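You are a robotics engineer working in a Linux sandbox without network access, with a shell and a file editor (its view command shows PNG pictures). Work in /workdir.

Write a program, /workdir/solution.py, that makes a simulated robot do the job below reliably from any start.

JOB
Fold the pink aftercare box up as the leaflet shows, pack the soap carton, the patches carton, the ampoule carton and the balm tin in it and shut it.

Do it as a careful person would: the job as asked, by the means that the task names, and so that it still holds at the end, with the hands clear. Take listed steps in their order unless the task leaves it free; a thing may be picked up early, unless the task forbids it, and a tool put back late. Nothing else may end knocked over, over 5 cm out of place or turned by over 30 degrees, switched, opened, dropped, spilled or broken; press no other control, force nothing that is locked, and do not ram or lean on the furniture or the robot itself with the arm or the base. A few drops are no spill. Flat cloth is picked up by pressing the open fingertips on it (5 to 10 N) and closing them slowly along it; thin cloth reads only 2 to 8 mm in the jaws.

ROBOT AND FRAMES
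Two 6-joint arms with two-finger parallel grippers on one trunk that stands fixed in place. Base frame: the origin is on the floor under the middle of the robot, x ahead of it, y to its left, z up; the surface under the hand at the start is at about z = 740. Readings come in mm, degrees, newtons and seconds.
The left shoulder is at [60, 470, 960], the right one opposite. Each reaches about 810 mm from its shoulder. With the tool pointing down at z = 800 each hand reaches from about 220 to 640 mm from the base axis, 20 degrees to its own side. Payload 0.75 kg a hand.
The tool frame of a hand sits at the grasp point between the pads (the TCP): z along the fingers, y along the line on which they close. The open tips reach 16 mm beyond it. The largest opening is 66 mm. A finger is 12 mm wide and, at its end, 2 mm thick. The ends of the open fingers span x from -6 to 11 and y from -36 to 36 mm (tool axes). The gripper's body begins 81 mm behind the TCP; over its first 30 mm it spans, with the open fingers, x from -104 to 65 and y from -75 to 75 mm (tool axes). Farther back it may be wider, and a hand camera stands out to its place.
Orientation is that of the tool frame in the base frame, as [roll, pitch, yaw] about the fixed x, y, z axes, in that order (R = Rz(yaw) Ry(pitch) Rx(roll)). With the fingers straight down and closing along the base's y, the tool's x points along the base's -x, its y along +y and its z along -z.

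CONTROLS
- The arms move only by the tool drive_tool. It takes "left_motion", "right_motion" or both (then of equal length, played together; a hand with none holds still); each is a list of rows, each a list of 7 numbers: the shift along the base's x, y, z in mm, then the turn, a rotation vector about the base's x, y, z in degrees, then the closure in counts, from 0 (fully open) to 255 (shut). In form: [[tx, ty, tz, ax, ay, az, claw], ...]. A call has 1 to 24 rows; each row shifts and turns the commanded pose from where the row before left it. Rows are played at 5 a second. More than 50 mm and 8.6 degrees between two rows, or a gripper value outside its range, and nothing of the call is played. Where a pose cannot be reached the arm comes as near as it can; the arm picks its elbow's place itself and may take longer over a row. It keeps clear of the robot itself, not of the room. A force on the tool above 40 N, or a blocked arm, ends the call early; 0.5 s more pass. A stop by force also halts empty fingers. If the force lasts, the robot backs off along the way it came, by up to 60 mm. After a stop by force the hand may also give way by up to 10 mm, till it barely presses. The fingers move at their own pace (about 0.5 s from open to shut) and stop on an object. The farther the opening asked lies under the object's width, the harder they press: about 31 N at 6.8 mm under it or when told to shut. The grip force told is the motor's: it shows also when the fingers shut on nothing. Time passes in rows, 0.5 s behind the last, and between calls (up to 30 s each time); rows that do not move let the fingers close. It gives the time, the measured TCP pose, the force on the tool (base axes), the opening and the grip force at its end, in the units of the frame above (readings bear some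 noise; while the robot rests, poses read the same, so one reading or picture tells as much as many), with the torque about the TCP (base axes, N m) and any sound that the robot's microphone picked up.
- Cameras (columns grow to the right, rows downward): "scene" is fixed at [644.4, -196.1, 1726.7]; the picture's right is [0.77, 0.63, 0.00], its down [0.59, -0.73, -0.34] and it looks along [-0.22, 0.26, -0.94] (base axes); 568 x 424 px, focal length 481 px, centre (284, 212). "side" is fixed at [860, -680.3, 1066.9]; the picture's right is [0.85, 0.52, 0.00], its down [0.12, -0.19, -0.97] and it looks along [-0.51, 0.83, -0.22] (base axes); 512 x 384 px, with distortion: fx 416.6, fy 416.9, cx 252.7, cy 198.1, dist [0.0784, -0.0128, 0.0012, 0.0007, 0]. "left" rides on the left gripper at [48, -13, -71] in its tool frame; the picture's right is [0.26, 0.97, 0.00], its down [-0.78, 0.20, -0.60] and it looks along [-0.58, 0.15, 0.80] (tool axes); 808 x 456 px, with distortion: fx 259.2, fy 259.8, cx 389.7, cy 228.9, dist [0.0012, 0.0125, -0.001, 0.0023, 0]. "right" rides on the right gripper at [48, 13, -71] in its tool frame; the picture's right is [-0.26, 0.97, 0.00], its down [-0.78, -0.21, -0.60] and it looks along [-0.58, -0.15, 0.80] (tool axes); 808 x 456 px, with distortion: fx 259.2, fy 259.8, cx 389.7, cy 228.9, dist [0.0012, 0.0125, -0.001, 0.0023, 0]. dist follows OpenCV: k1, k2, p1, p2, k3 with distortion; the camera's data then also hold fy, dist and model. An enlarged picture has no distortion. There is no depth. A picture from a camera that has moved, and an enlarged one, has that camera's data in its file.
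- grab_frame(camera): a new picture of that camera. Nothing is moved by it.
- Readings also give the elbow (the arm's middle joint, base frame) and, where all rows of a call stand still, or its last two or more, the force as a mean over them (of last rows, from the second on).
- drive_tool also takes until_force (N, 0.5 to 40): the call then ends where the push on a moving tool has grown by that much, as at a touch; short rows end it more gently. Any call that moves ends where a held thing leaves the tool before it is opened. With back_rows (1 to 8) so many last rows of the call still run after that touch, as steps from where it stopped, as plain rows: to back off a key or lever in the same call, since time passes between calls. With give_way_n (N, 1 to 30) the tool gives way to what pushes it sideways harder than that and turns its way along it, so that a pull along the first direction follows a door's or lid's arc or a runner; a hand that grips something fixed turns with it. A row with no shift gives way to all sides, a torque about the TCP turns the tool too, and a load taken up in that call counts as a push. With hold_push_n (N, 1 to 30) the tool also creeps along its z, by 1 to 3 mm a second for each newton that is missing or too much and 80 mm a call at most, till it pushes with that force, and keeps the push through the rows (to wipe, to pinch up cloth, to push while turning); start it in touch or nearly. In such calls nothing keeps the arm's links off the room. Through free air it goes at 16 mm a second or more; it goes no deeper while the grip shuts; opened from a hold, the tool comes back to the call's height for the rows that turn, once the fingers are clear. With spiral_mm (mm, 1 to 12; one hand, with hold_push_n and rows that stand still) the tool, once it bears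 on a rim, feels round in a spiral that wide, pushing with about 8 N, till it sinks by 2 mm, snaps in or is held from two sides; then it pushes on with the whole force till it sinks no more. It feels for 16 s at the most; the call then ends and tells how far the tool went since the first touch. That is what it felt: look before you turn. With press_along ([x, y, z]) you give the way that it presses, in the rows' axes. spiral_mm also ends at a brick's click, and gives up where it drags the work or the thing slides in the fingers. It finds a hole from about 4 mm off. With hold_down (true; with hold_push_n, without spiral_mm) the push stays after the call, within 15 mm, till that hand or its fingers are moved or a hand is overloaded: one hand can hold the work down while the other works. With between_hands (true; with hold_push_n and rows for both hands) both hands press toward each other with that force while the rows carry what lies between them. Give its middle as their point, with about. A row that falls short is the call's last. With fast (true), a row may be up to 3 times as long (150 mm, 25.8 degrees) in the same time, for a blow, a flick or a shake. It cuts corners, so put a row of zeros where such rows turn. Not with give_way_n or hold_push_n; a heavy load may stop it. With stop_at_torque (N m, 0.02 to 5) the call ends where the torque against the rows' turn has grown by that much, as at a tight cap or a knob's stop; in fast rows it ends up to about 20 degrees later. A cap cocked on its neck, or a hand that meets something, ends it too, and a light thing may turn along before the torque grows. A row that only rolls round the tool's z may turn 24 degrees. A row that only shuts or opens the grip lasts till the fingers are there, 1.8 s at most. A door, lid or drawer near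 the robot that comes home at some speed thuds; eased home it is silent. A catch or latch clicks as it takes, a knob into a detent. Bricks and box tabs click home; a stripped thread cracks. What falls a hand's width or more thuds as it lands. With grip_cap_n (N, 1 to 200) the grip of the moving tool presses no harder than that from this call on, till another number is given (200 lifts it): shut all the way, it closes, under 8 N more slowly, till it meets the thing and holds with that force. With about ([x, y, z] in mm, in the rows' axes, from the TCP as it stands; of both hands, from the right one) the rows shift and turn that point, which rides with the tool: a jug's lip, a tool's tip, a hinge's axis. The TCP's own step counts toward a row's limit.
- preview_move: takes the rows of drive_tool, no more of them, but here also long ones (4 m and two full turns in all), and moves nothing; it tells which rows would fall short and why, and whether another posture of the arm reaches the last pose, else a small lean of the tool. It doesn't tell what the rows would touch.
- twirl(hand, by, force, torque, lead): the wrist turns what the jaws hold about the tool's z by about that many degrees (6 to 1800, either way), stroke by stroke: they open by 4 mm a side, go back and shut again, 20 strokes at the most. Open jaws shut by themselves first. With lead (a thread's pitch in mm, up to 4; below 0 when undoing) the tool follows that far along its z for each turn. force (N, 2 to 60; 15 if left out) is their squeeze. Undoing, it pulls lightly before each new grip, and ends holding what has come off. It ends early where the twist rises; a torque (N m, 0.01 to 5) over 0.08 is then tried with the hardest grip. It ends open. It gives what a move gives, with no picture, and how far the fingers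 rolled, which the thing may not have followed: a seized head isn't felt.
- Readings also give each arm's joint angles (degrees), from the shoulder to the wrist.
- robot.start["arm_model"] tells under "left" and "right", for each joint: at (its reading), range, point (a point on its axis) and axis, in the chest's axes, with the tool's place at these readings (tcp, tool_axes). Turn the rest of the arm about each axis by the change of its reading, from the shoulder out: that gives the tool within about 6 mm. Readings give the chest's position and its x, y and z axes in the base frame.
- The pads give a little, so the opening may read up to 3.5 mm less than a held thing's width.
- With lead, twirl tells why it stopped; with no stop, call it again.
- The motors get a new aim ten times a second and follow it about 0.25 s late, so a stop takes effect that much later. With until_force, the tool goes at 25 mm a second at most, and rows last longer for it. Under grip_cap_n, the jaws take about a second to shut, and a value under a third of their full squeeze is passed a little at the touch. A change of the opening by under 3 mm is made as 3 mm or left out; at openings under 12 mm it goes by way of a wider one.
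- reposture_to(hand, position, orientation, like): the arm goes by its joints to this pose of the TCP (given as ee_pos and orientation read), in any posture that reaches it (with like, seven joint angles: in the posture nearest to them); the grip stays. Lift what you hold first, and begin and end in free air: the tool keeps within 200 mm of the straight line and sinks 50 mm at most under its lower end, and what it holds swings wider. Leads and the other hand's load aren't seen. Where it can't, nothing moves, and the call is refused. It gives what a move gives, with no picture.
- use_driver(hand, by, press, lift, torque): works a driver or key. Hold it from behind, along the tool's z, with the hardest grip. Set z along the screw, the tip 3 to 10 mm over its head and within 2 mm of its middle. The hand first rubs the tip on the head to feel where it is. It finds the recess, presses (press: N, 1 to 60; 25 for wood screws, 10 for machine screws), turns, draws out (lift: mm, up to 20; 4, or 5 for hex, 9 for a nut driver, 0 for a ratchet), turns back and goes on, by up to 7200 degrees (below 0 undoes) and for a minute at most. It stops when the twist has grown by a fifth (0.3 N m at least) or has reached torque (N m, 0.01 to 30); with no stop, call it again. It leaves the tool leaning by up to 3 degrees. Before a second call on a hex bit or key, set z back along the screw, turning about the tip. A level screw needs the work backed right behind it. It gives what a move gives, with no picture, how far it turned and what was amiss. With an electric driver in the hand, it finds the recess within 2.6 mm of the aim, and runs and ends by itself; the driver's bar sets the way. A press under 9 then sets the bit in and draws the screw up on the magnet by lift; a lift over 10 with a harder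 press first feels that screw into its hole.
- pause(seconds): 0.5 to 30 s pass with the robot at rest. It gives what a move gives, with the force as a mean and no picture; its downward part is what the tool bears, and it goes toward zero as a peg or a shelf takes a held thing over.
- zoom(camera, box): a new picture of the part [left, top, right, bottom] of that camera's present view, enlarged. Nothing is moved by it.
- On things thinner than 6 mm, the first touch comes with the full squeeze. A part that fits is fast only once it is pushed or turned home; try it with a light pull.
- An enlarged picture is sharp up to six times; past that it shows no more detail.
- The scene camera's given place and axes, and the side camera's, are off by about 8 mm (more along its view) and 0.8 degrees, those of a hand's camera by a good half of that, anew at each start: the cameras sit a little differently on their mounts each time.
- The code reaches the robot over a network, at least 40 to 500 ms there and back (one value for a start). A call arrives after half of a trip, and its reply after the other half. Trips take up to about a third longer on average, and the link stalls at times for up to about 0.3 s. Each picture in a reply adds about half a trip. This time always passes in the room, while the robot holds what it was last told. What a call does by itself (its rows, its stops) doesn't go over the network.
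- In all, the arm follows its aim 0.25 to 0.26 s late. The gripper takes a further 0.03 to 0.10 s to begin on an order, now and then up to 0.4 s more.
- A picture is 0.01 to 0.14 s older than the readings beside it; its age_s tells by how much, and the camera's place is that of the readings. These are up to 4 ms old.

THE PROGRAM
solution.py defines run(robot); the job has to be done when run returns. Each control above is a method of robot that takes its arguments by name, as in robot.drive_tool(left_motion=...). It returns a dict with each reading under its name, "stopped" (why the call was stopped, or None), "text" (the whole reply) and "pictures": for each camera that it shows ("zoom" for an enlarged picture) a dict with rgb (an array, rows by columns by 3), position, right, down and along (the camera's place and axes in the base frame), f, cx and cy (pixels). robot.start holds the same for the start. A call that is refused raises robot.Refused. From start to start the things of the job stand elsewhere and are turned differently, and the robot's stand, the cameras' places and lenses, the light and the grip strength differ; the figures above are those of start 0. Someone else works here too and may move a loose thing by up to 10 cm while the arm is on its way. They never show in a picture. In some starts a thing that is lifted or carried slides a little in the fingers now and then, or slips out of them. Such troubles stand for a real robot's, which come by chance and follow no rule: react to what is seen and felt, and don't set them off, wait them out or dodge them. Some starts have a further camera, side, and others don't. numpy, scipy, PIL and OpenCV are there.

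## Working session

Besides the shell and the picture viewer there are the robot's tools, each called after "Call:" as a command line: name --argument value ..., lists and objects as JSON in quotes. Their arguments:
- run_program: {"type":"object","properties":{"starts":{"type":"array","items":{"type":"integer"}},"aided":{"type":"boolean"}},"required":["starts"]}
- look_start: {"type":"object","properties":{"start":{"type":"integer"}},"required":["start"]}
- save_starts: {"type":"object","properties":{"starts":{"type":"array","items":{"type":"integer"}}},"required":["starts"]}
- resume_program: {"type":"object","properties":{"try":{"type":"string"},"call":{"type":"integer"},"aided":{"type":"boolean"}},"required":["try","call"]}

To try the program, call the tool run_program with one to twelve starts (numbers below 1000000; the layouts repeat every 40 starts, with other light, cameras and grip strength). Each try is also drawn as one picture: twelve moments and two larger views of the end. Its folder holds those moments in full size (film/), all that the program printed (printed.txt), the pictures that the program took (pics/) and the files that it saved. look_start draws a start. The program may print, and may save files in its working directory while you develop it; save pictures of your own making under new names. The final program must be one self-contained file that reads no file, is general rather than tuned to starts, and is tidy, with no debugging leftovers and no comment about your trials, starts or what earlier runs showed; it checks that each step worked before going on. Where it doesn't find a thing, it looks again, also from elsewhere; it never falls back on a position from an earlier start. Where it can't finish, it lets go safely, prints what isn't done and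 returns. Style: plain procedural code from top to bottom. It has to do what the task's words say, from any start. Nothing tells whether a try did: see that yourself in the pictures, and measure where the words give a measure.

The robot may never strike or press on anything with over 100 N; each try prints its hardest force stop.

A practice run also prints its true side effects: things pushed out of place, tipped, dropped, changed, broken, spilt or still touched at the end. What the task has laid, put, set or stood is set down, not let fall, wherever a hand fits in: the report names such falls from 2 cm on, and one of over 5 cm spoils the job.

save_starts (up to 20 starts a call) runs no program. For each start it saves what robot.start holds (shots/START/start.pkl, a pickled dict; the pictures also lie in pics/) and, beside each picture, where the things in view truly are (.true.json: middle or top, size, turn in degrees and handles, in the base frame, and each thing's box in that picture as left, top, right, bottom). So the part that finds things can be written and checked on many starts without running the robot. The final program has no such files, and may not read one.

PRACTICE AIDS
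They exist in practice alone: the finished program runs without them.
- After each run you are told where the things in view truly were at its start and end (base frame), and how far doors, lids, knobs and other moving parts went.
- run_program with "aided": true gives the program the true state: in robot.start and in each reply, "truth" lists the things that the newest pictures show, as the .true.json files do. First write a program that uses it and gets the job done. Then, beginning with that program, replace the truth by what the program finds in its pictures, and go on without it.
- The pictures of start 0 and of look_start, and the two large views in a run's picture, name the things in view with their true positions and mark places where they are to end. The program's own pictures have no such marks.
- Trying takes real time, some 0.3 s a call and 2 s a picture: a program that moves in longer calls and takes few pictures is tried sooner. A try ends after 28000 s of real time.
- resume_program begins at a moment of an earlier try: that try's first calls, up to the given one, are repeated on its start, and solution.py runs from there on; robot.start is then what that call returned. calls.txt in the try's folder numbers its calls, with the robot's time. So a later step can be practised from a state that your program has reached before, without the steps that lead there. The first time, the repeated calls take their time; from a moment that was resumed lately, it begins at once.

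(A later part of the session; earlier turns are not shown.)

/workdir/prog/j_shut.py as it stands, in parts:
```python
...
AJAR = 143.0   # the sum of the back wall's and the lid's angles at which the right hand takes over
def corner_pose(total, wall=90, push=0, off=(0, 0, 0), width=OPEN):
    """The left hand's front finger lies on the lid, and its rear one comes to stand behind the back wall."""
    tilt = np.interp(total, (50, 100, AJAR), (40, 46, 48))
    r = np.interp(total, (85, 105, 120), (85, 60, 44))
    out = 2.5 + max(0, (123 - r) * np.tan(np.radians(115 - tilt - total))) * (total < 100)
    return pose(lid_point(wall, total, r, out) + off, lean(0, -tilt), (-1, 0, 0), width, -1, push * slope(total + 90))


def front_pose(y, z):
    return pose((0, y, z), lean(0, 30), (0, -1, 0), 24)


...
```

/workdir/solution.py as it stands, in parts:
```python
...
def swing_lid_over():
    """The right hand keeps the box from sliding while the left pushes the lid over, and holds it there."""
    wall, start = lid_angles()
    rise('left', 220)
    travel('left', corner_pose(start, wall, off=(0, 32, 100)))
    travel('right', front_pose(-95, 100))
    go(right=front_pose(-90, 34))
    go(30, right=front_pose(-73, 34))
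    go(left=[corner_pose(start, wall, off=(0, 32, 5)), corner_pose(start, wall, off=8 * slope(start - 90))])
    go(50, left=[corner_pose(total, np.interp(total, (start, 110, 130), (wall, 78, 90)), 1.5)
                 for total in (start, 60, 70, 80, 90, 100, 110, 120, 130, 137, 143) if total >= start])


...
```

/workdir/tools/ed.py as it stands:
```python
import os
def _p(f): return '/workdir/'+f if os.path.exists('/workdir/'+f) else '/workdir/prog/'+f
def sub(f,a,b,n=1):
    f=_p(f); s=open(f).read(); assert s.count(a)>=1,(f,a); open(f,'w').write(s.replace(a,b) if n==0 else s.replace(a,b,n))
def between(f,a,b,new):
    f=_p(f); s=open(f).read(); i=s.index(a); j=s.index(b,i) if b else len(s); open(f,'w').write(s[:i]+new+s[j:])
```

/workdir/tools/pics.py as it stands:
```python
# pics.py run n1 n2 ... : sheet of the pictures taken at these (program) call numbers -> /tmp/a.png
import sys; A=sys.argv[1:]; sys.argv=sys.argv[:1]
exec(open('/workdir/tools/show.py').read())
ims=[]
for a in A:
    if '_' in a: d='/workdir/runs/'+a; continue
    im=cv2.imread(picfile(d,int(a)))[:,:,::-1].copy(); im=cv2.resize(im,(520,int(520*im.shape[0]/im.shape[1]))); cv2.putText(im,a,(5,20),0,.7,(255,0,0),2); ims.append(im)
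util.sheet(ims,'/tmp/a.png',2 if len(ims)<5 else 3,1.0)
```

```bash
cd /workdir && cat prog/j_shut.py prog/g_back.py prog/d_looking.py
```

```text
# ---------------------------------------------------------------- shutting the lid

SHUTTING_PLACE = (350, 55, -42)
AJAR = 143.0   # the sum of the back wall's and the lid's angles at which the right hand takes over


def corner_pose(total, wall=90, push=0, off=(0, 0, 0), width=OPEN):
    """The left hand's front finger lies on the lid, and its rear one comes to stand behind the back wall."""
    tilt = np.interp(total, (50, 100, AJAR), (40, 46, 48))
    r = np.interp(total, (85, 105, 120), (85, 60, 44))
    out = 2.5 + max(0, (123 - r) * np.tan(np.radians(115 - tilt - total))) * (total < 100)
    return pose(lid_point(wall, total, r, out) + off, lean(0, -tilt), (-1, 0, 0), width, -1, push * slope(total + 90))


def front_pose(y, z):
    return pose((0, y, z), lean(0, 30), (0, -1, 0), 24)


def tuck_pose(total, flap, push=0, off=(0, 0, 0)):
    """The right hand's near fingertip lies on the flap, and its far one on the lid or just over it."""
    inward = slope(total + flap + 90)
    tip = lid_point(90, total, 123.2) + 22 * slope(total + flap) - 1.2 * inward
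    return pose(tip + off, lean(0, max(3, total - 149)), (-1, 0, 0), 44, -1, push * inward)


def press_pose(total, push=0, up=0):
    """The right hand's far fingertip lies on the lid, and its near one is in front of the box."""
    return pose(lid_point(90, total, 82, 1.2) + up * UP, lean(0, 3), (-1, 0, 0), OPEN, 1, -push * UP)


def swing_lid_over():
    """The right hand keeps the box from sliding while the left pushes the lid over, and holds it there."""
    wall, start = lid_angles()
    rise('left', 220)
    travel('left', corner_pose(start, wall, off=(0, 32, 100), width=46))
    travel('right', front_pose(-95, 100))
    go(right=front_pose(-90, 34))
    go(30, right=front_pose(-71, 34))
    go(left=[corner_pose(start, wall, off=off, width=46) for off in ((0, 32, 5), 8 * slope(start - 90))])
    go(50, cap=30, left=[corner_pose(total, np.interp(total, (start, max(start + 1, 110), 130), (wall, 84, 90)),
                                     np.interp(total, (90, 110), (1.5, 3)), width=np.interp(total, (60, 90), (46, OPEN)))
                         for total in (start, 60, 70, 80, 90, 100, 110, 120, 130, AJAR) if total >= start])
    go(30, left=[corner_pose(AJAR, push=3, width=52)] * 3)
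    if np.linalg.norm(off_aim('left')) > 11:
        raise Trouble('the lid meets resistance')


def tuck_flap():
    """The right hand bends the flap, guides it in behind the front wall and presses the lid home."""
    flap = state['angles']['flap']
    go(right=[front_pose(-115, 50), front_pose(-125, 150), tuck_pose(AJAR, flap, off=(0, -20, 45)),
              tuck_pose(AJAR, flap, off=(0, 3, 25))])
    go(40, cap=30, right=[tuck_pose(AJAR, now, max(0, now - flap) / 9) for now in np.linspace(flap, 100, 5)])
    bear_down('right', [tuck_pose(total, now, 6) for total, now in ((149, 107), (154, 112), (159, 112), (163, 109), (167, 105))],
              40, 5)
    go(40, right=[press_pose(167, 2)] + [press_pose(total, 3) for total in (172, 177)] + [press_pose(182, 6)])
    wait(4)
    go(30, right=[press_pose(180), press_pose(180, up=20)], left=corner_pose(AJAR, off=(0, 20, 20)))
    go(right=press_pose(180, up=90), left=corner_pose(AJAR, off=(0, 60, 130)))
    state['angles'].update(SHUT_LID)


def shut_lid():
    for _ in range(3):
        park('left')
        shift_box(*SHUTTING_PLACE, 15)
        approach('right', lambda: front_pose(-110, 130)._replace(width=OPEN), around('flap', 20))
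        park('right')
        look_at_lid(still=True)
        if lid_angles()[1] < 130:
            swing_lid_over()
            tuck_flap()
            park('right')
            wait(5)
            look_at_lid()
        if lid_angles()[1] > 172:
            return park('left')
    raise Trouble('the lid does not stay shut')


# ---------------------------------------------------------------- the back wall and the lid

BACK_PLACE = (361, 96, -18)   # where the box lies while its back is folded
HOLD = 15                     # the height at which the right hand holds the front wall


def hold_front():
    """The right hand takes the box by its doubled front wall."""
    approach('right', lambda: wall_pose(130, width=OPEN))
    go(right=wall_pose(80, width=30))
    go(60, right=wall_pose(HOLD, width=30))
    go(30, cap=14, right=[wall_pose(HOLD, squeeze=SHUT)] * 5)
    if not 4 < reading('right', 'gripper_width') < 13:
        raise Trouble('the front wall is not in the hand')


def carry(x, y, yaw, down=2):
    """Slides the held box to this place, and holds it down there with that force."""
    go(30, right=wall_pose(HOLD, 2, squeeze=SHUT))
    state['box'] = flat_frame(x, y, yaw)
    go(40, right=[wall_pose(HOLD, 2, squeeze=SHUT), wall_pose(HOLD, down, squeeze=SHUT)])


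def let_front_go():
    go(30, right=wall_pose(HOLD, 2, squeeze=SHUT))
    go(60, right=[wall_pose(HOLD, width=30)] * 4 + [wall_pose(85, width=30)])
    resync('right')


def shift_box(x, y, yaw, leeway):
    """Moves the box, once its front wall stands, unless it lies about here already."""
    if box_shift(flat_frame(x, y, yaw)) > leeway:
        park('left')
        hold_front()
        carry(x, y, yaw)
        let_front_go()
        park('right')


def fold_back_ears():
    park('left')
    hold_front()
    carry(*BACK_PLACE, 12)
    fold_ear('left back ear')
    fold_ear('right back ear')
    park('left')
    let_front_go()
    park('right')


def fold_wings():
    for name in ('right wing', 'left wing'):
        fold_flat(name, 88, lambda: shift_box(*BACK_PLACE, 28), 5)


def fold_flap():
    """The flap is creased only part of the way: its spring against the front wall keeps the lid shut."""
    fold_flat('flap', 52, lambda: shift_box(*BACK_PLACE, 28))


def lid_point(wall, total, r, out=0):
    """The point r along the lid and that far off its middle plane, on the outside."""
    return np.array([0, 66.5, 1.2]) + 51 * slope(wall) + r * slope(total) + out * slope(total - 90)


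def lid_angles():
    return state['angles']['back wall'], state['angles']['back wall'] + state['angles']['lid']


# how the lid may stand: on its way up, sprung open again, or shut
SHUT_LID = {'back wall': 88, 'lid': 94, 'flap': 85}
LID_STAGES = [{'back wall': wall, 'lid': lid} for wall, lid in (
    (0, 0), (12, 0), (24, 0), (36, 0), (48, 0), (20, 15), (35, 20), (50, 15), (50, 30))] + [
    {'back wall': 51, 'lid': 50, 'flap': flap} for flap in (30, 45, 60)] + [SHUT_LID]


def look_at_lid(still=False):
    approach('left', lambda: pose((-40, 110, 250), lean(15, -5), (-1, 0, 0), OPEN), LID_STAGES + around('flap', 10), still)


def lift_lid():
    """The left hand lifts the lid by its flap, so far that it stays off the table."""
    def at(total, width, out=0, squeeze=0):
        way = 0.87 * total + state['angles']['flap']
        tip = lid_point(0.58 * total, total, 123.2) + (24 + out) * slope(way)
        return pose(tip, -slope(way - 0.1 * total), (-1, 0, 0), width, squeeze=squeeze)

    start = lid_angles()[1]
    travel('left', at(start, 30, 70))
    go(60, left=at(start, 30))
    go(30, cap=15, left=[at(start, 3, squeeze=SHUT)] * 2)
    go(60, left=[at(total, 3, squeeze=SHUT) for total in np.linspace(start, 72, 8)])
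    wait(5)
    go(60, left=[at(total, 3, squeeze=SHUT) for total in np.linspace(72, 35, 4)])
    go(60, left=[at(35, 30)] * 4 + [at(35, 30, 60)])
    resync('left')
    state['angles'].update({'back wall': 24.0, 'lid': 4.0})


def push_lid_up():
    """The shut fingers of the left hand get under the lid, and push it up till the back wall stands."""
    wall, start = lid_angles()

    def at(total, push=0, off=(0, 0, 0)):
        tilt = np.clip(113 - total, 22, 48)
        out = 1.2 + max(0, 38 * np.tan(np.radians(108 - tilt - total))) * (total < 100)
        across = slope(-tilt)
        tip = lid_point(np.interp(total, (start, 104), (wall, 88)), total, 85, out)
        tip += 5 * across * np.sign(across @ slope(total - 90))
        return pose(tip + off, lean(0, -tilt), (0, -1, 0), push=push * slope(total + 90))

    behind = 45 * slope(max(start, 35) - 15) + (0, 15, 0)
    rise('left', 220)
    travel('left', at(start, off=behind + 110 * UP))
    go(left=[at(start, off=behind - 5 * UP), at(start, off=8 * slope(start - 90))])
    go(50, left=[at(total, 1.5) for total in np.linspace(start, 104, 8)])
    wait(2)
    go(60, left=[at(total) for total in (90, 75, 60, 50)] + [at(50, off=(0, 55, 20)), at(50, off=(0, 55, 120))])
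    resync('left')
    state['angles'].update({'back wall': 48.0, 'lid': 4.0})


def raise_back():
    """Folds the back wall up, which springs back half way, and slides the box to where it is packed."""
    park('left')
    hold_front()
    carry(*BACK_PLACE, 12)
    for _ in range(6):
        look_at_lid()
        total = lid_angles()[1]
        if total > 38:
            park('left')
            carry(*PACKING_PLACE)
            return let_front_go()
        if total < 19:
            lift_lid()
        else:
            push_lid_up()
    raise Trouble('the back wall does not come up')


# ---------------------------------------------------------------- looking with the hands

# The finger on the tool's +y side, with y counted from half the opening: three straight stretches
# of its outline as the hand's camera sees it (both ends, and the way out), and its bulk.
FINGER_OUTLINE = [((9.2, 2.5, 14), (13.2, 11.1, -6), (1, 0.3, 0.3)),
                  ((6.9, -0.5, 16), (1.1, -0.5, 16), (0, -1, 0.3)),
                  ((-1.9, -0.2, 13), (-16.7, 3.8, -29), (-0.5, -1, 0))]
FINGER_BULK = np.array([(8.8, -0.5, 16), (-0.8, -0.5, 16), (8.8, 1.6, 16), (18, 22, -30), (-17, 4, -30),
                        (-23, 5.5, -47), (-23, 26, -47), (24, 26, -47)])


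def hand_view(hand):
    """A new picture from this hand's camera, with the fingers and what they hold taken out of it."""
    picture = state['robot'].grab_frame(camera=hand)['pictures'][hand]
    p, R = chain(arms[hand]['model'], true_joints(hand))[:2]
    R_mount, t_mount = arms[hand]['mount']
    view = make_view(picture, R @ R_mount, p + R @ t_mount)
    half = reading(hand, 'gripper_width') / 2
    bulks = [(FINGER_BULK + (0, half, 0)) * (1, finger, 1) for finger in (1, -1)]
    if arms[hand]['holds']:
        bulks.append(np.array([TIP + (x, y, z) for x in (-40, 40) for y in (-half - 3, half + 3) for z in (-15, 10)]))
    mask = np.zeros(view['open'].shape, np.uint8)
    for points in bulks:
        pixels = to_pixels(view, (points - t_mount) @ R_mount)[0]
        cv2.fillConvexPoly(mask, cv2.convexHull(np.round(pixels).astype(np.int32)), 1)
    hide(view, mask)
    view['clear'] = 1.0 - cv2.dilate(mask, np.ones((5, 5), np.uint8))
    return view


def fit_mount(hand, view):
    """Finds how the camera sits on the hand from the outline of the open fingers."""
    points, along, outward = [], [], []
    for finger in (1, -1):
        for a, b, out in FINGER_OUTLINE:
            line = (np.linspace(a, b, 11) + (0, OPEN / 2, 0)) * (1, finger, 1)
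            points += list(line)
            along += [unit(line[1] - line[0])] * len(line)
            outward += [np.multiply(out, (1, finger, 1))] * len(line)
    points, along, outward = np.array(points), np.array(along), np.array(outward)
    R0, t0 = arms[hand]['mount']
    normals = edge_normals(view, (points - t0) @ R0, along @ R0, outward @ R0)[2]
    shifts = np.mgrid[-16:17:2, -16:17:2, -16:17:2].reshape(3, -1).T
    pixels = to_pixels(view, (points - t0 - shifts[:, None]) @ R0)[0]
    light = np.log(view['light'] + 20)
    contrast = np.clip(sample(light, pixels + 4 * normals) - sample(light, pixels - 4 * normals), -1, 0.8)
    change = np.r_[shifts[contrast.sum(1).argmax()], np.zeros(3)]
    stiffness = 1 / np.array([5, 5, 5, 0.3, 0.3, 0.3]) ** 2
    for reach in (7, 4, 3, 3):
        R, t = rotation(np.radians(change[3:])) @ R0, t0 + change[:3]
        pixels, _, normals = edge_normals(view, (points - t) @ R, along @ R, outward @ R)
        offset, rise = find_steps(-view['light'], np.ones_like(light), pixels, normals, reach)
        gradient = normal_gradient(view, (points - t) @ R, normals) @ R.T
        J = -np.c_[gradient, np.radians(np.cross(points - t, gradient))]
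        step, _, miss = robust_step(J, offset, 1.0 * (rise > 25), reach, stiffness, change)
        change += step
    if np.mean((rise > 25) & (np.abs(miss) < 1)) < 0.8:
        return False
    arms[hand]['mount'] = rotation(np.radians(change[3:])) @ R0, t0 + change[:3]
    return True


def facing_pose(hand, target, distance, forward, sideways, roll):
    """The pose whose camera has this point in the clear, at that distance.

    The fingers lean away from the shoulder and to the left by these angles, and are rolled about their line.
    """
    outward = unit((target - SHOULDER[hand]) * (1, 1, 0))
    z = np.array([outward, np.cross(UP, outward), UP]).T @ lean(forward, sideways)
    R = tool_axes(z, turned(UP, roll) @ -outward)
    eye = target - distance * R @ unit((-0.28, 0, 1))
    return Pose(eye - R @ (48, 0, -71), R, OPEN, np.zeros(6), 0)


def weigh_in(hand, fit, still):
    """Refines the estimate by one sighting of the box, which must lie flat on the table.

    still says that the box has not been touched since the last look. Returns whether the sighting made sense.
    """
    R, t = fit['box']
    if not still:
        forget(PLACE, (30, 30, 15))
    box = state['box'] if still else flat_frame(t[0], t[1], yaw_of(R))
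    p, _, J, _ = chain(arms[hand]['model'], true_joints(hand))
    H = np.zeros((6, 27))
    H[:, OFFSETS[hand]] = H[:, NUDGES[hand]] = np.vstack([np.radians(J[:3] + np.cross(J[3:].T, t - p).T), J[3:]])
    H[[0, 1, 5], PLACE] = -np.eye(3)
    miss = np.r_[t - box[1], np.degrees(rotation_vector(R @ box[0].T))]
    axes = np.kron(np.eye(2), R)
    noise = 0.25 * axes @ fit['covariance'] @ axes.T + np.diag([0.1] * 3 + [0.005] * 3)
    trust = np.linalg.inv(H @ state['covariance'] @ H.T + noise)
    if miss @ trust @ miss > 60:
        return still and weigh_in(hand, fit, False)
    gain = state['covariance'] @ H.T @ trust
    state['estimate'][PLACE] = *box[1][:2], yaw_of(box[0])
    state['estimate'] -= gain @ miss
    state['covariance'] -= gain @ H @ state['covariance']
    state['box'] = flat_frame(*state['estimate'][PLACE])
    return True


def creases_for(name, angle, share=0.1):
    """The creases' angles when a panel has been folded till it stays at this angle.

    The inner wall hangs on two creases, which share the angle. A side that is folded far bends its ears back.
    """
    if name == 'inner wall':
        return {'wall top': share * angle, name: (1 - share) * angle}
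    if name.endswith('side'):
        return {name: angle} | {name.replace('side', f'{end} ear'): min(0, 1.3 * (77 - angle)) for end in ('front', 'back')}
    return {name: angle}


def fold_of(name):
    return state['angles'][name] + state['angles']['wall top'] * (name == 'inner wall')


def around(name, span):
    """Guesses at how far a panel is folded, this much to either side of what was last known."""
    angle = fold_of(name)
    return [creases_for(name, guess, share) for guess in np.arange(max(min(0, angle), angle - span), angle + span + 1, 10)
            for share in ((0.1, 0.8) if name == 'inner wall' else (1,))]


def see_box(view, guesses, shift, turn, sway):
    """Searches the view for the box, and fits it from each guess at its doubtful creases."""
    angles = state['angles']
    doubtful = [name for name in angles if any(name in guess for guess in guesses)]
    box = search_box(view, state['box'], angles, shift, turn, doubtful) if shift else state['box']
    spreads = {name: 2.0 if abs(angles[name]) > 3 else 0.7 for name in angles} | dict.fromkeys(doubtful, 6.0)
    fits = [fit_box(view, box, angles | guess, spreads, sway) for guess in [{}, *guesses]]
    return max(fits, key=lambda fit: fit['score'])


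def look(hand, guesses=(), still=False):
    """Finds the box and the doubtful creases with this hand's camera. Returns whether it did."""
    state['guesses'] = guesses or state['guesses']
    wait(0.5)
    view = hand_view(hand)
    sway = (3.0, 1.0) if state['calibrated'] else (12.0, 4.0)
    for shift, turn in ((12, 5), (0, 0), (125, 45)):
        fit = see_box(view, guesses, shift, turn, sway)
        if fit['found'] >= 30 and fit['share'] > 0.7 and fit['sure'] < 5 and weigh_in(hand, fit, still):
            state['angles'] = fit['angles']
            return True
    return False


# distance, forward lean, sideways lean and roll for looks from afar
FAR_VIEWS = {'left': [(340, 0, 0, -20), (260, 0, 30, -70), (340, 20, -30, -70), (280, 0, 15, 20), (300, 20, -30, -35)],
             'right': [(260, 20, 0, 35), (340, 35, 30, 35), (300, 30, -15, 0), (260, 35, 15, -20)]}


def far_views(hand):
    """Takes the hand to each of its views from afar that it can reach."""
    for view in FAR_VIEWS[hand]:
        target = state['box'][1] + state['box'][0] @ ((0, 30, 0) if hand == 'left' else (20, -20, 0))
        target = facing_pose(hand, target, *view)
        if within_reach(hand, target):
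            travel(hand, target)
            yield


def find_box(hand, guesses=()):
    """Looks for the box from afar, from one place after another."""
    rise(hand, 150)
    if not any(look(hand, guesses) for _ in far_views(hand)):
        raise Trouble('the box is not to be seen')


def box_shift(frame):
    """How far the box lies from this frame, in mm; a degree of turn counts as 2 mm."""
    return max(np.linalg.norm(state['box'][1] - frame[1]), 2 * abs(yaw_of(frame[0].T @ state['box'][0])))


def approach(hand, hover, guesses=(), still=False):
    """Takes the hand to hover(), a pose over the box, and looks, till the box lies where it was thought."""
    for _ in range(4):
        before = state['box']
        travel(hand, hover())
        if not look(hand, guesses, still):
            find_box(hand, guesses)
        elif box_shift(before) < 20:
            return
    raise Trouble('the box is not to be seen from near')


def calibrate():
    """Finds the blank, how each camera sits on its hand, and the offsets of the joints."""
    state.update(box=flat_frame(340, 125, -45), calibrated=False)
    for hand in HANDS:
        mounted, seen = False, 0
        for _ in far_views(hand):
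            wait(0.5)
            mounted = mounted or fit_mount(hand, hand_view(hand))
            seen += mounted and look(hand, still=seen > 0 or hand == 'right')
        park(hand)
        if seen < 2:
            raise Trouble(f'the {hand} camera does not find the blank')
        forget(OFFSETS[hand], np.zeros(6))
    state['calibrated'] = True
```

```bash
cd /workdir && cat tools/build.py tools/dbg.py exp/peekshut.py; cat tools/step.sh tools/tr.sh; ls runs | tail -30; df -h /workdir | tail -1
```

```text
# usage: build.py [final] [last=N] [from=runs/X/st_K.pkl] [nowatch] [extra.py ...] -> solution.py
import sys,glob,zlib,base64,pickle
src=''.join(open(f).read() for f in sorted(glob.glob('/workdir/prog/[a-z]_*.py'))); A=sys.argv[1:]
if 'final' not in A:
    src+='\n'+open('/workdir/tools/dbg.py').read()
    for a in A:
        if a.startswith('last='): src+='LAST=%s\n'%a[5:]
        elif a=='nowatch': src+='WATCH=False\n'
        elif a.startswith('from='): b=open(a[5:],'rb').read(); s=pickle.loads(b); src+='BLOB[%r]=%r\n'%(tuple(s[5]['left_ee_pos']+s[5]['right_ee_pos']),base64.b64encode(zlib.compress(b))); print(a,'resume at call',s[1])
        else: src+=open(a).read()
open('/workdir/solution.py','w').write(src)
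exec(compile(src,'solution.py','exec'),{})
# ---- dev harness
import pickle,sys,base64,zlib
DBG=dict(n=0,truth=[],looks=[]); FIRST,LAST,BLOB=0,99,{}; WATCH=True
SHORT={n:''.join(w[0] for w in n.split()) for n in NAMES[1:]}; SHORT.update(lid='lid',flap='fl')
def LOG(*a): print(*a,file=open('log.txt','a'))
def r1(v,k=1): return str(np.round(np.asarray(v,float),k).tolist()).replace(' ','').replace('.0,',',').replace('.0]',']')
def truth_of(T):
    out={}
    for t in T or []:
        n=t['name'].replace('pink aftercare box ','').replace('lid wing','wing').replace('lid flap','flap')
        if 'now' in t and n in SHORT: out[n]=t['now']
        elif t['name']=='pink aftercare box': out['box']=t
        elif t['name'].endswith(('carton','tin','board')): out[t['name'].split()[0]]=t
    return out
class Spy:
    def __init__(s,r): s.r=r; s.start=r.start; s.Refused=r.Refused
    def __getattr__(s,k):
        def f(**kw):
            DBG['n']+=1
            try: z=getattr(s.r,k)(**kw)
            except s.Refused as e: LOG('  REFUSED',DBG['n'],str(e)[:150]); raise
            if z.get('pictures'):
                DBG['truth']=truth_of(z.get('truth')); DBG['pic']=DBG['n']
                if 'heard' in z.get('text',''): LOG('  HEARD in picture',DBG['n'])
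            else:
                o=[l[:130] for l in z.get('text','').split('\n') if l and not l.startswith(('clock','left_','right_','chest','truth','left joints','right joints')) and 'left the tool' not in l]
                o=[l for l in o if not l.startswith('stops so far')]
                if o: LOG('  TEXT',DBG['n'],o[:2])
                if 'box' in state and 'aim' in arms.get('right',{}):
                    state['readings']=z; f=sys._getframe(1)
                    while f.f_code.co_name in('go','play','wait','set_command','resync','go'): f=f.f_back
                    hs=[h for h in HANDS if h+'_motion' in kw] or HANDS
                    for h in hs:
                        if k=='drive_tool' and not z['stopped'] and np.linalg.norm(chain(arms[h]['model'],arms[h]['command'])[0]-arms[h]['sent'][0])<.01: pickle.dump(dict(n=DBG['n'],hand=h,fn=f.f_code.co_name,adrift=arms[h]['adrift'],command=arms[h]['command'],way=arms[h]['way'],load=arms[h]['aim'].load,read=read_joints(h),holds=arms[h]['holds']),open('servo.pkl','ab'))
                    _print(DBG['n'],f.f_code.co_name,'STOP'*bool(z['stopped']),*[f"{h[0]} {r1(tip_now(h))} off {r1((chain(arms[h]['model'],true_joints(h))[0]-arms[h]['aim'].p)@state['box'][0])} F {r1(reading(h,'wrist_force')@state['box'][0],0)} w {reading(h,'gripper_width')}/{arms[h]['aim'].width:.0f} g {reading(h,'grip_force')}" for h in hs],file=open('trace.txt','a'))
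            return z
        return f
def peek(tag='',zoom=None,size=150):
    """truth from the fixed cameras, and maybe a close side picture"""
    if not WATCH or DBG.get('dry'): return
    T={}
    for cam in ('side',) if 'side' in DBG['cams'] else ('scene',):
        sd=DBG['cams'][cam]; d=in_base(state['box'],np.array(zoom or (0,40,30),float))-sd['position']; D=d@sd['along']; u=sd['f']*(d@sd['right'])/D+sd['cx']; v=sd['f']*(d@sd['down'])/D+sd['cy']; w=(size if zoom else 260)*sd['f']/D
        state['robot'].zoom(camera=cam,box=[max(0,int(u-w)),max(0,int(v-w*.75)),min(sd['size'][1],int(u+w)),min(sd['size'][0],int(v+w*.75))]); T.update(DBG['truth'])
    b=T.get('box'); LOG('   ~',tag,DBG['n'],' '.join(f'{SHORT[k]}{v:.0f}' for k,v in T.items() if k in SHORT and abs(v)>2),b and r1(b['centre'][:2]+[b['yaw'],b['tilt']],0))
_see_box,_look,_hand_view=see_box,look,hand_view
def see_box(view,doubt,*a):
    fit=DBG['fit']=_see_box(view,doubt,*a); DBG['searches']+=1; return fit
def look(hand,doubt=(),still=False):
    rec=dict(hand=hand,doubt=doubt,box=state['box'],angles=dict(state['angles']),estimate=state['estimate'].copy(),mount=arms[hand]['mount'],model=arms[hand]['model'],calibrated=state['calibrated'],covariance=state['covariance'].copy(),still=still)
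    DBG['searches']=0; ok=_look(hand,doubt,still); fit=DBG['fit']; T=DBG['truth']; b=T.get('box')
    rec.update(n=DBG['pic'],truth=T,ok=ok,readings={k:v for k,v in state['readings'].items() if k.startswith(hand)}); DBG['looks'].append(rec); pickle.dump(DBG['looks'],open('looks.pkl','wb'))
    f=sys._getframe(1)
    while f.f_code.co_name in('approach','<genexpr>','<lambda>','wrapped','look_at_panel','look_at_front','look_at_lid'): f=f.f_back
    A=fit['angles']; show=[k for k in A if any(k in g for g in doubt) or abs(A[k]-T.get(k,A[k]))>5]
    if rec['calibrated'] or not ok: LOG(' look',DBG['pic'],f.f_code.co_name,hand[0],'' if ok else 'FAILED',['','','direct','wide'][DBG['searches']],f"{fit['found']}/{fit['share']:.2f}/{fit['sure']:.1f}",r1([*state['box'][1][:2],yaw_of(state['box'][0])],0),
        'err',b and r1([*(state['box'][1][:2]-b['centre'][:2]),yaw_of(state['box'][0])-b['yaw']],0),'nudge',r1(abs(state['estimate'][NUDGES[hand]]).max()),' '.join(f"{SHORT[k]}={A[k]:.0f}({T.get(k,np.nan):.0f})" for k in show))
    return ok
def logged(name,after=None):
    g=globals()[name]
    def wrapped(*a,**k):
        r=g(*a,**k); LOG('  ',name,DBG['n'],*[r1(x) if isinstance(x,float) else x for x in a if isinstance(x,(str,int,float))],'->',r1(r) if isinstance(r,float) else r if isinstance(r,(bool,int)) else '',after(*a) if after else ''); return r
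    globals()[name]=wrapped
_fit_item,_look_for=fit_item,look_for; DBG['items']=[]
def fit_item(view,name,near,span):
    r=_fit_item(view,name,near,span)
    if span>6: DBG['ifit']=r
    return r
def look_for(name,near,span,*o):
    before=dict(state['items']); ok=_look_for(name,near,span,*o); p,m,most,col=DBG['ifit']; T=DBG['truth']; t=T.get(name.split()[0]); f=sys._getframe(1)
    while f.f_code.co_name in('still_there','<genexpr>','wrapped'): f=f.f_back
    DBG['items'].append(dict(tag=f.f_code.co_name+' '+name,name=name,near=near,span=span,items=before,n=DBG['pic'],truth=T,box=state['box'],angles=dict(state['angles']),estimate=state['estimate'].copy(),mount=arms['right']['mount'],model=arms['right']['model'],readings={k:x for k,x in state['readings'].items() if k.startswith('right')})); pickle.dump(DBG['items'],open('items.pkl','wb'))
    LOG(' item',DBG['pic'],f.f_code.co_name,name[:4],'' if ok else 'FAILED',f'{m:.0f}/{most:.0f}/{col:.0f}','in box',r1((p[:3]-UP*ITEMS[name].size[2]/2-state['box'][1])@state['box'][0],0),'err',t and r1([*(p[:3]-t['centre']),(p[5]-t['yaw']+90)%180-90 if name!=TIN else 0],0),t and t['tilt'] or '')
    return ok
for n_ in ('pick_up','rake','move_aside','swing_lid_over','tuck_flap','shut_on_edge','catch_edge','bend_panel','slide_blank','roll_front','press_tabs_home','lift_lid','push_lid_up','land_on_ridge'): logged(n_)
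_wait=wait
def wait(s):
    _wait(s)
    if s>=2: peek(sys._getframe(1).f_code.co_name)
_print=print
def print(*a,**k):
    if 'file' in k: return _print(*a,**k)
    LOG('PRINT',DBG['n'],*a); _print(*a)
def mark(k):
    pickle.dump((k,DBG['n'],DBG['cams'],{a:b for a,b in state.items() if a not in('robot','readings')},{h:{a:(tuple(b) if a=='aim' else b) for a,b in arms[h].items()} for h in HANDS},{a:b for a,b in state['readings'].items() if a!='pictures'}),open(f'st_{k}.pkl','wb'))
def run(robot):
    robot=Spy(robot); first=FIRST
    if BLOB:
        first,DBG['n'],DBG['cams'],s,a,r=pickle.loads(zlib.decompress(base64.b64decode(BLOB[min(BLOB,key=lambda k:np.abs(np.array(k)-np.r_[robot.start['left_ee_pos'],robot.start['right_ee_pos']]).sum())]))); state.update({'guesses':(),**s},robot=robot,readings=r); arms.update(a)
        for h in HANDS: arms[h]['aim']=Pose(*arms[h]['aim']); arms[h].setdefault('last',(*arms[h]['sent'],0)); arms[h]['adrift']=True
    else:
        DBG['cams']={c:{**{k:v for k,v in p.items() if k!='rgb'},'size':p['rgb'].shape} for c,p in robot.start['pictures'].items()}; start_up(robot)
    for k,(name,step) in list(enumerate(STEPS))[first:LAST+1]:
        LOG('STEP',k,name,'call',DBG['n'],'t',round(state['readings']['clock'])); mark(k)
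        if not attempt(name,step): LOG('GAVE UP'); return
        if k==0: LOG('  offsets',r1(state['estimate'][:12]))
    LOG('END call',DBG['n'],'t',round(state['readings']['clock'])); mark(k+1); peek('end')
TRIES=1
_go=go
def go(speed=120,cap=None,**paths):
    f=sys._getframe(1).f_code.co_name
    if f=='swing_lid_over' and speed==50:
        P=paths['left']
        for i in range(0,len(P),3): _go(speed,cap,left=P[i:i+3]); peek(f,(0,20,70),170)
        return
    _go(speed,cap,**paths)
    if f=='tuck_flap': peek(f,(0,-20,60),130)
#!/bin/bash
# step.sh run K [regex] : log lines of step K for all starts of that run (run may be 069 or 069_start10)
for d in /workdir/runs/$1*; do echo "== $(basename $d)"; awk -v k="$2" '/^STEP/{p=($2==k)} p' $d/log.txt | grep -E "${3:-.}" | sed -E 's/\.0([],])/\1/g; s/, /,/g; s/ (lfe90|rfe90|ls89|rs89)//g' | cut -c1-${W:-170}; done
#!/bin/bash
# tr.sh run from to [regex]
awk -v a=$2 -v b=$3 '$1>=a && $1<=b' /workdir/runs/$1/trace.txt | grep -E "${4:-.}" | sed -E 's/\.0([],])/\1/g; s/, /,/g; s/  / /g' | cut -c1-${W:-200}
061_start12
062_start12
063_start12
064_start12
065_start12
066_start12
067_start12
068_start12
069_start10
069_start14
069_start15
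069_start16
069_start18
069_start19
070_start19
071_start19
072_start19
073_start19
074_start20
074_start21
074_start23
074_start24
074_start25
074_start26
074_start27
074_start28
074_start29
074_start30
074_start31
074_start32
/dev/vda        252G  3.5G   78G   5% /
```

```bash
cd /workdir && python tools/build.py from=runs/073_start19/st_15.pkl exp/peekshut.py
```

```text
from=runs/073_start19/st_15.pkl resume at call 826
```

Call:
resume_program --try "073_start19" --call 826 --aided true

```text
start 19: the program ran to its end; ended at 1699 s after 63 calls; force stops 0; side effects: none; picture: runs/075_start19/film.png
truly, at the start (base frame, mm): pink aftercare box middle [367.0, 133.0, 741.0], turned -46.0 degrees; soap carton middle [457.0, -101.0, 758.0], turned -43.0 degrees; pink aftercare box inside top [368.0, 134.0, 743.0], turned -46.0 degrees; patches carton middle [605.0, -89.0, 757.0], turned -43.0 degrees; ampoule carton middle [533.0, -20.0, 757.0], turned -43.0 degrees; balm tin middle [530.0, -169.0, 757.0], turned -43.0 degrees; pink aftercare box right front ear middle [377.0, -12.0, 741.0], turned to -0.0 degrees (shut 90.0, open 0.0); pink aftercare box left side middle [290.0, 214.0, 741.0], turned to -0.0 degrees (shut 90.0, open 0.0); pink aftercare box front wall middle [300.0, 69.0, 741.0], turned to -0.0 degrees (shut 90.0, open 0.0); pink aftercare box left front ear middle [223.0, 150.0, 741.0], turned to -0.0 degrees (shut 90.0, open 0.0); pink aftercare box wall top middle [279.0, 49.0, 741.0], turned to -0.0 degrees (shut 90.0, open 0.0); pink aftercare box back wall middle [434.0, 196.0, 741.0], turned to -0.0 degrees (shut 90.0, open 0.0); pink aftercare box left back ear middle [357.0, 277.0, 741.0], turned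 to 0.0 degrees (shut 90.0, open 0.0); pink aftercare box inner wall middle [259.0, 30.0, 741.0], turned to -0.0 degrees (shut 90.0, open 0.0); pink aftercare box right side middle [444.0, 52.0, 741.0], turned to -0.0 degrees (shut 90.0, open 0.0); aftercare board middle [531.0, -95.0, 744.0], turned -43.0 degrees
truly, at the end (base frame, mm): pink aftercare box middle [341.0, 42.0, 741.0], turned -42.0 degrees; soap carton middle [331.0, 86.0, 753.0], turned -41.0 degrees; pink aftercare box inside top [343.0, 43.0, 743.0], turned -42.0 degrees; patches carton middle [390.0, 38.0, 752.0], turned -41.0 degrees; ampoule carton middle [357.0, 0.0, 752.0], turned -41.0 degrees; balm tin middle [306.0, 51.0, 761.0], turned -33.0 degrees; pink aftercare box left back ear middle [340.0, 128.0, 767.0], turned to 89.4 degrees (shut 90.0, open 0.0); pink aftercare box left lid wing middle [283.0, 100.0, 772.0], turned to 87.9 degrees (shut 90.0, open 0.0); pink aftercare box left side middle [277.0, 100.0, 767.0], turned to 89.6 degrees (shut 90.0, open 0.0); pink aftercare box back wall middle [386.0, 92.0, 767.0], turned to 87.6 degrees (shut 90.0, open 0.0); pink aftercare box lid middle [346.0, 47.0, 791.0], turned to 93.5 degrees (shut 90.0, open 0.0); pink aftercare box right front ear middle [342.0, -44.0, 767.0], turned to 89.6 degrees (shut 90.0, open 0.0); pink aftercare box right back ear middle [427.0, 51.0, 767.0], turned to 89.4 degrees (shut 90.0, open 0.0); pink aftercare box wall top middle [299.0, -5.0, 793.0], turned to 77.7 degrees (shut 90.0, open 0.0); pink aftercare box lid flap middle [305.0, 1.0, 769.0], turned to 86.2 degrees (shut 90.0, open 0.0); pink aftercare box inner wall middle [302.0, -3.0, 769.0], turned to 101.3 degrees (shut 90.0, open 0.0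)
truly, parts that move: pink aftercare box right front ear turns from 90 (shut) to 0 (open) degrees: -0 at the start, -0 to 90 on the way, 89.6 at the end; pink aftercare box left side turns from 90 (shut) to 0 (open) degrees: -0 at the start, -0 to 89.6 on the way, 89.6 at the end; pink aftercare box front wall turns from 90 (shut) to 0 (open) degrees: -0 at the start, -0 to 90.5 on the way, 89.6 at the end; pink aftercare box left front ear turns from 90 (shut) to 0 (open) degrees: -0 at the start, -0 to -0 on the way, -0 at the end; pink aftercare box wall top turns from 90 (shut) to 0 (open) degrees: -0 at the start, -0 to 79.3 on the way, 77.7 at the end; pink aftercare box back wall turns from 90 (shut) to 0 (open) degrees: -0 at the start, -0 to 90.5 on the way, 87.6 at the end; pink aftercare box left back ear turns from 90 (shut) to 0 (open) degrees: 0 at the start, 0 to 90.6 on the way, 89.4 at the end; pink aftercare box inner wall turns from 90 (shut) to 0 (open) degrees: -0 at the start, -0 to 101.3 on the way, 101.3 at the end
```

```bash
cd /workdir && cat runs/075*/log.txt | cut -c1-200
```

```text
STEP 15 shut the lid call 826 t 1602
 look 833 hold_front r   55/0.98/2.0 [314,26,-47] err [-3,5,0] nudge 0.0 fl=61(53)
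 look 844 shut_lid r   266/0.89/0.5 [348,55,-42] err [-1,5,0] nudge 0.2 iw=96(101) fl=60(53)
 look 848 shut_lid l   162/0.97/1.0 [349,55,-42] err [0,5,0] nudge 0.5 bw=40(39) lid=4(4) fl=53(53)
   ~ swing_lid_over 855 wt78 fw90 iw101 lid6 rfe90 fl53 rw83 lw86 bw66 ls89 [352,53,-41,0]
   ~ swing_lid_over 857 wt78 fw90 iw101 lid10 rfe90 bw90 rbe90 lbe90 rw83 lw86 [352,53,-41,0]
   ~ swing_lid_over 859 wt78 fw90 iw101 bw90 lid45 rfe90 rbe90 lbe90 fl53 rw85 [352,53,-42,0]
   ~ swing_lid_over 861 wt78 fw90 iw101 bw90 lid56 rfe90 fl53 rbe90 lbe90 rw87 [352,53,-42,0]
   swing_lid_over 862 ->  
   ~ tuck_flap 864 bw90 lid53 fl53 lbe90 rbe90 lw87 rw87 ls89 rs89 wt78 [344,46,-42,0]
   ~ tuck_flap 866 fl100 bw83 lid63 lbe89 rbe89 wt78 rw87 lw87 iw101 fw90 [344,46,-42,0]
   ~ tuck_flap 875 wt78 iw101 bw90 fl87 lid93 fw90 rfe90 lbe91 rbe91 rw88 [341,42,-42,0]
   ~ tuck_flap 877 wt78 iw101 bw90 fl87 lid93 fw90 rfe90 lbe91 rbe91 rw88 [341,42,-42,0]
   ~ tuck_flap 879 wt78 lid94 fl86 iw101 bw88 fw90 rfe90 rbe89 lbe89 rw88 [341,42,-42,0]
   ~ tuck_flap 881 wt78 lid94 fl86 iw101 fw90 rfe90 rw88 lw88 rs90 ls90 [341,42,-42,0]
   tuck_flap 881 ->  
   ~ shut_lid 884 bw88 rbe89 lid94 lbe89 rw88 lw88 rs90 ls90 wt78 fl86 [341,42,-42,0]
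 look 887 shut_lid l   99/0.93/2.1 [348,46,-41] err [7,4,1] nudge 0.1 bw=81(88) lid=97(94) rw=83(88) fl=85(86)
END call 888 t 1699
   ~ end 889 lbe89 lw88 ls90 bw88 lid94 rfe90 rbe89 wt78 fl86 iw101 [341,42,-42,0]
```

```bash
cd /workdir && python tools/pics.py 075_start19 859 861 864 866 875 879 && tools/tr.sh 075_start19 858 884
```

```text
858 swing_lid_over l [-0.7,61.5,64] off [-0.6,-1,0.7] F [1,2,4] w 66.0/66 g 0.0
860 swing_lid_over l [-0.7,55,56.5] off [-0.8,0,0.3] F [3,2,5] w 66.0/66 g 0.0
862 swing_lid_over l [-1.8,56.1,58.8] off [-2,5.8,-2.4] F [9,5,-3] w 51.6/52 g 0.1
863 tuck_flap r [-2.2,-29.7,148] off [-2.2,-1.2,0.6] F [3,-12,-1] w 44.4/44 g 0.0
865 tuck_flap r [-1.6,-21.2,110.2] off [-1.7,-0.1,1.8] F [2,-17,3] w 45.4/44 g 2.6
867 bear_down r [-0.8,-22.4,101.4] off [-0.8,1,5.6] F [-4,8,4] w 45.6/44 g 3.1
868 bear_down r [0.3,-25.7,92.3] off [0.2,-2,-3.4] F [0,-10,3] w 45.2/44 g 2.6
869 bear_down r [1.6,-24.4,89.8] off [1.5,0.5,3.5] F [-4,7,3] w 45.6/44 g 2.6
870 bear_down r [1.6,-25,87.3] off [1.5,-0.1,1] F [-1,1,5] w 45.6/44 g 3.1
871 bear_down r [1.5,-27.1,79] off [1.4,0.5,0.8] F [-3,8,1] w 45.2/44 g 2.2
872 bear_down r [1.4,-28.3,72.1] off [1.4,1.9,0.5] F [-3,9,-0] w 44.8/44 g 1.4
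873 bear_down r [1.5,-30.8,66.4] off [1.5,2.1,1.6] F [-2,8,-1] w 45.2/44 g 1.5
874 tuck_flap r [-0.5,-51,48] off [-0.5,-2.5,-0.9] F [0,-1,9] w 66.0/66 g 0.1
876 tuck_flap l [-3.1,45.3,59.9] off [-3,-5,-1.5] F [5,1,-2] w 51.6/52 g 0.0 r [-0.5,-51,48] off [-0.5,-2.5,-0.9] F [0,-2,9] w 66.0/66 g 0.1
878 tuck_flap l [-0.1,74.1,77.3] off [0.1,-0.8,1.1] F [1,-1,-4] w 65.6/66 g 0.2 r [-0.7,-48.8,72.1] off [-0.7,-0.3,0.4] F [0,-1,-4] w 66.0/66 g 0.1
880 tuck_flap l [-0.2,115,187.8] off [-0.2,0,1.6] F [2,-1,-3] w 65.6/66 g 0.1 r [-0.8,-48.9,141.9] off [-0.8,-0.4,0.2] F [-0,-1,-4] w 66.0/66 g 0.0
882 travel r [204.7,-266.8,245.5] off [-0.5,-0.9,1.5] F [0,5,0] w 66.0/66 g 0.0
883 shut_lid l [-0.1,115.1,188.3] off [-0.1,0.1,2.1] F [1,-0,-3] w 65.6/66 g 0.0 r [204.8,-268.1,244.8] off [-0.5,-2.2,0.8] F [1,6,2] w 66.0/66 g 0.1
```

View /tmp/a.png

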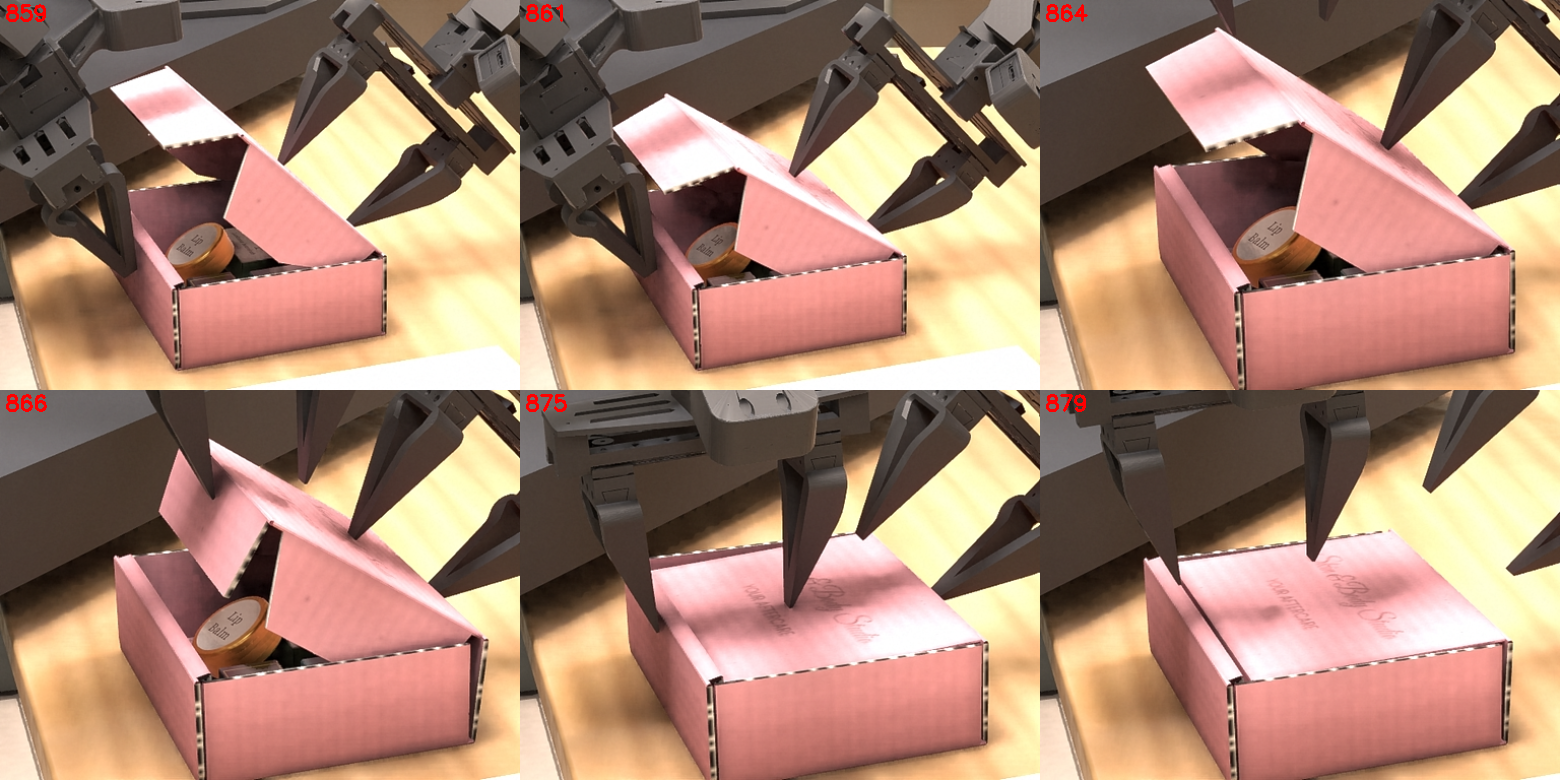

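```bash
cd /workdir && python - <<'E'
exec(open('tools/ed.py').read())
sub('prog/j_shut.py',"corner_pose(AJAR, push=3, width=52)","corner_pose(AJAR, push=2, width=55)")
sub('prog/j_shut.py',"front_pose(-71, 34)","front_pose(-73, 34)")
E
for d in runs/074_start*; do echo -n "$(basename $d): "; grep -E "shut_on_edge|catch_edge" $d/log.txt | awk '{ if($1=="shut_on_edge"){ n=$3" "$4; if($3=="flap")n="flap"; if(n!=last){printf " | %s%s:", substr($3,1,1), substr($4,1,1); last=n}; printf " %s", $NF} else printf "%s", ($NF=="True"?"+":"-")}'; echo; done
```

```text
074_start20:  | ls: 57.8-+ | rs: 58.0- 59.2- | iw: 50.6- 50.4- 50.0-+ | rw: 46.2- 46.6-+ | lw: 48.8 46.8-+ | f7: 49.2-+
074_start21:  | ls: 58.1-+ | rs: 58.5- 59.3- | iw: 47.9- 48.6-+ | rw: 46.7- 46.4- 46.4-+ | lw: 46.4-+ | f7: 45.6-+
074_start23:  | ls: 60.3-+ | rs: 57.8- 60.3-- | iw: 51.2-+ | rw: 47.9- 49.4-+ | lw: 44.5-+ | f7: 47.5-+
074_start24:  | ls: 58.6-+ | rs: 58.6- 60.8--
074_start25:  | ls: 57.0-+ | rs: 59.7- 60.4- 60.0- 59.3-+ | iw: 51.3-+ 43.7-+ | rw: 47.1- 46.4-+ | lw: 47.1
074_start26:  | ls: 58.1-+ | rs: 58.7- 58.3- 57.6- | iw: 48.4- 48.4-+ | rw: 47.7- 48.4- | lw: 45.5-+ | f7: 48.0-+
074_start27:  | ls: 58.6-+ | rs: 56.6- 57.9-+ | iw: 50.6- 47.7-+ | rw: 48.6- 47.7- 47.4- 49.3- 47.4- 47.7- 49.0-+ | lw: 49.9-- | f7: 49.0-+
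074_start28:  | ls: 58.2-+ | rs: 58.4- 57.7- 56.8-+ | iw: 49.0- 48.8-+ | rw: 49.5- 48.8- 49.0- 49.2- 48.1- 49.5- 48.3-+ | lw: 46.9-+ | f7: 48.8-+
074_start29:  | ls: 56.8- 56.5-+ | rs: 57.4- 56.7- 58.6-+ | iw: 50.5- 47.4-- | rw: 47.3- 47.5-+ | lw: 38.7-+ | f7: 50.6-+
074_start30:  | ls: 57.6-+ | rs: 59.4- 57.6- 58.0- 58.3- | iw: 53.6 49.3-+ | rw: 46.4- 46.8-+ | lw: 46.4-+ | f7: 44.6-+
074_start31:  | ls: 58.5-+ | rs: 59.0- 59.8- 58.3-+ | iw: 50.6-+ | rw: 51.5- 50.6 47.5- 48.2-+ | lw: 41.8-- | f7: 47.5-+
074_start32:  | ls: 57.3-+ | rs: 58.8- 57.3- 57.9-+ | iw: 49.5- 48.9- 47.7- 48.0- 48.6-+ | rw: 47.4- 47.1-+ | lw: 43.8-+ | f7: 48.6-+
```

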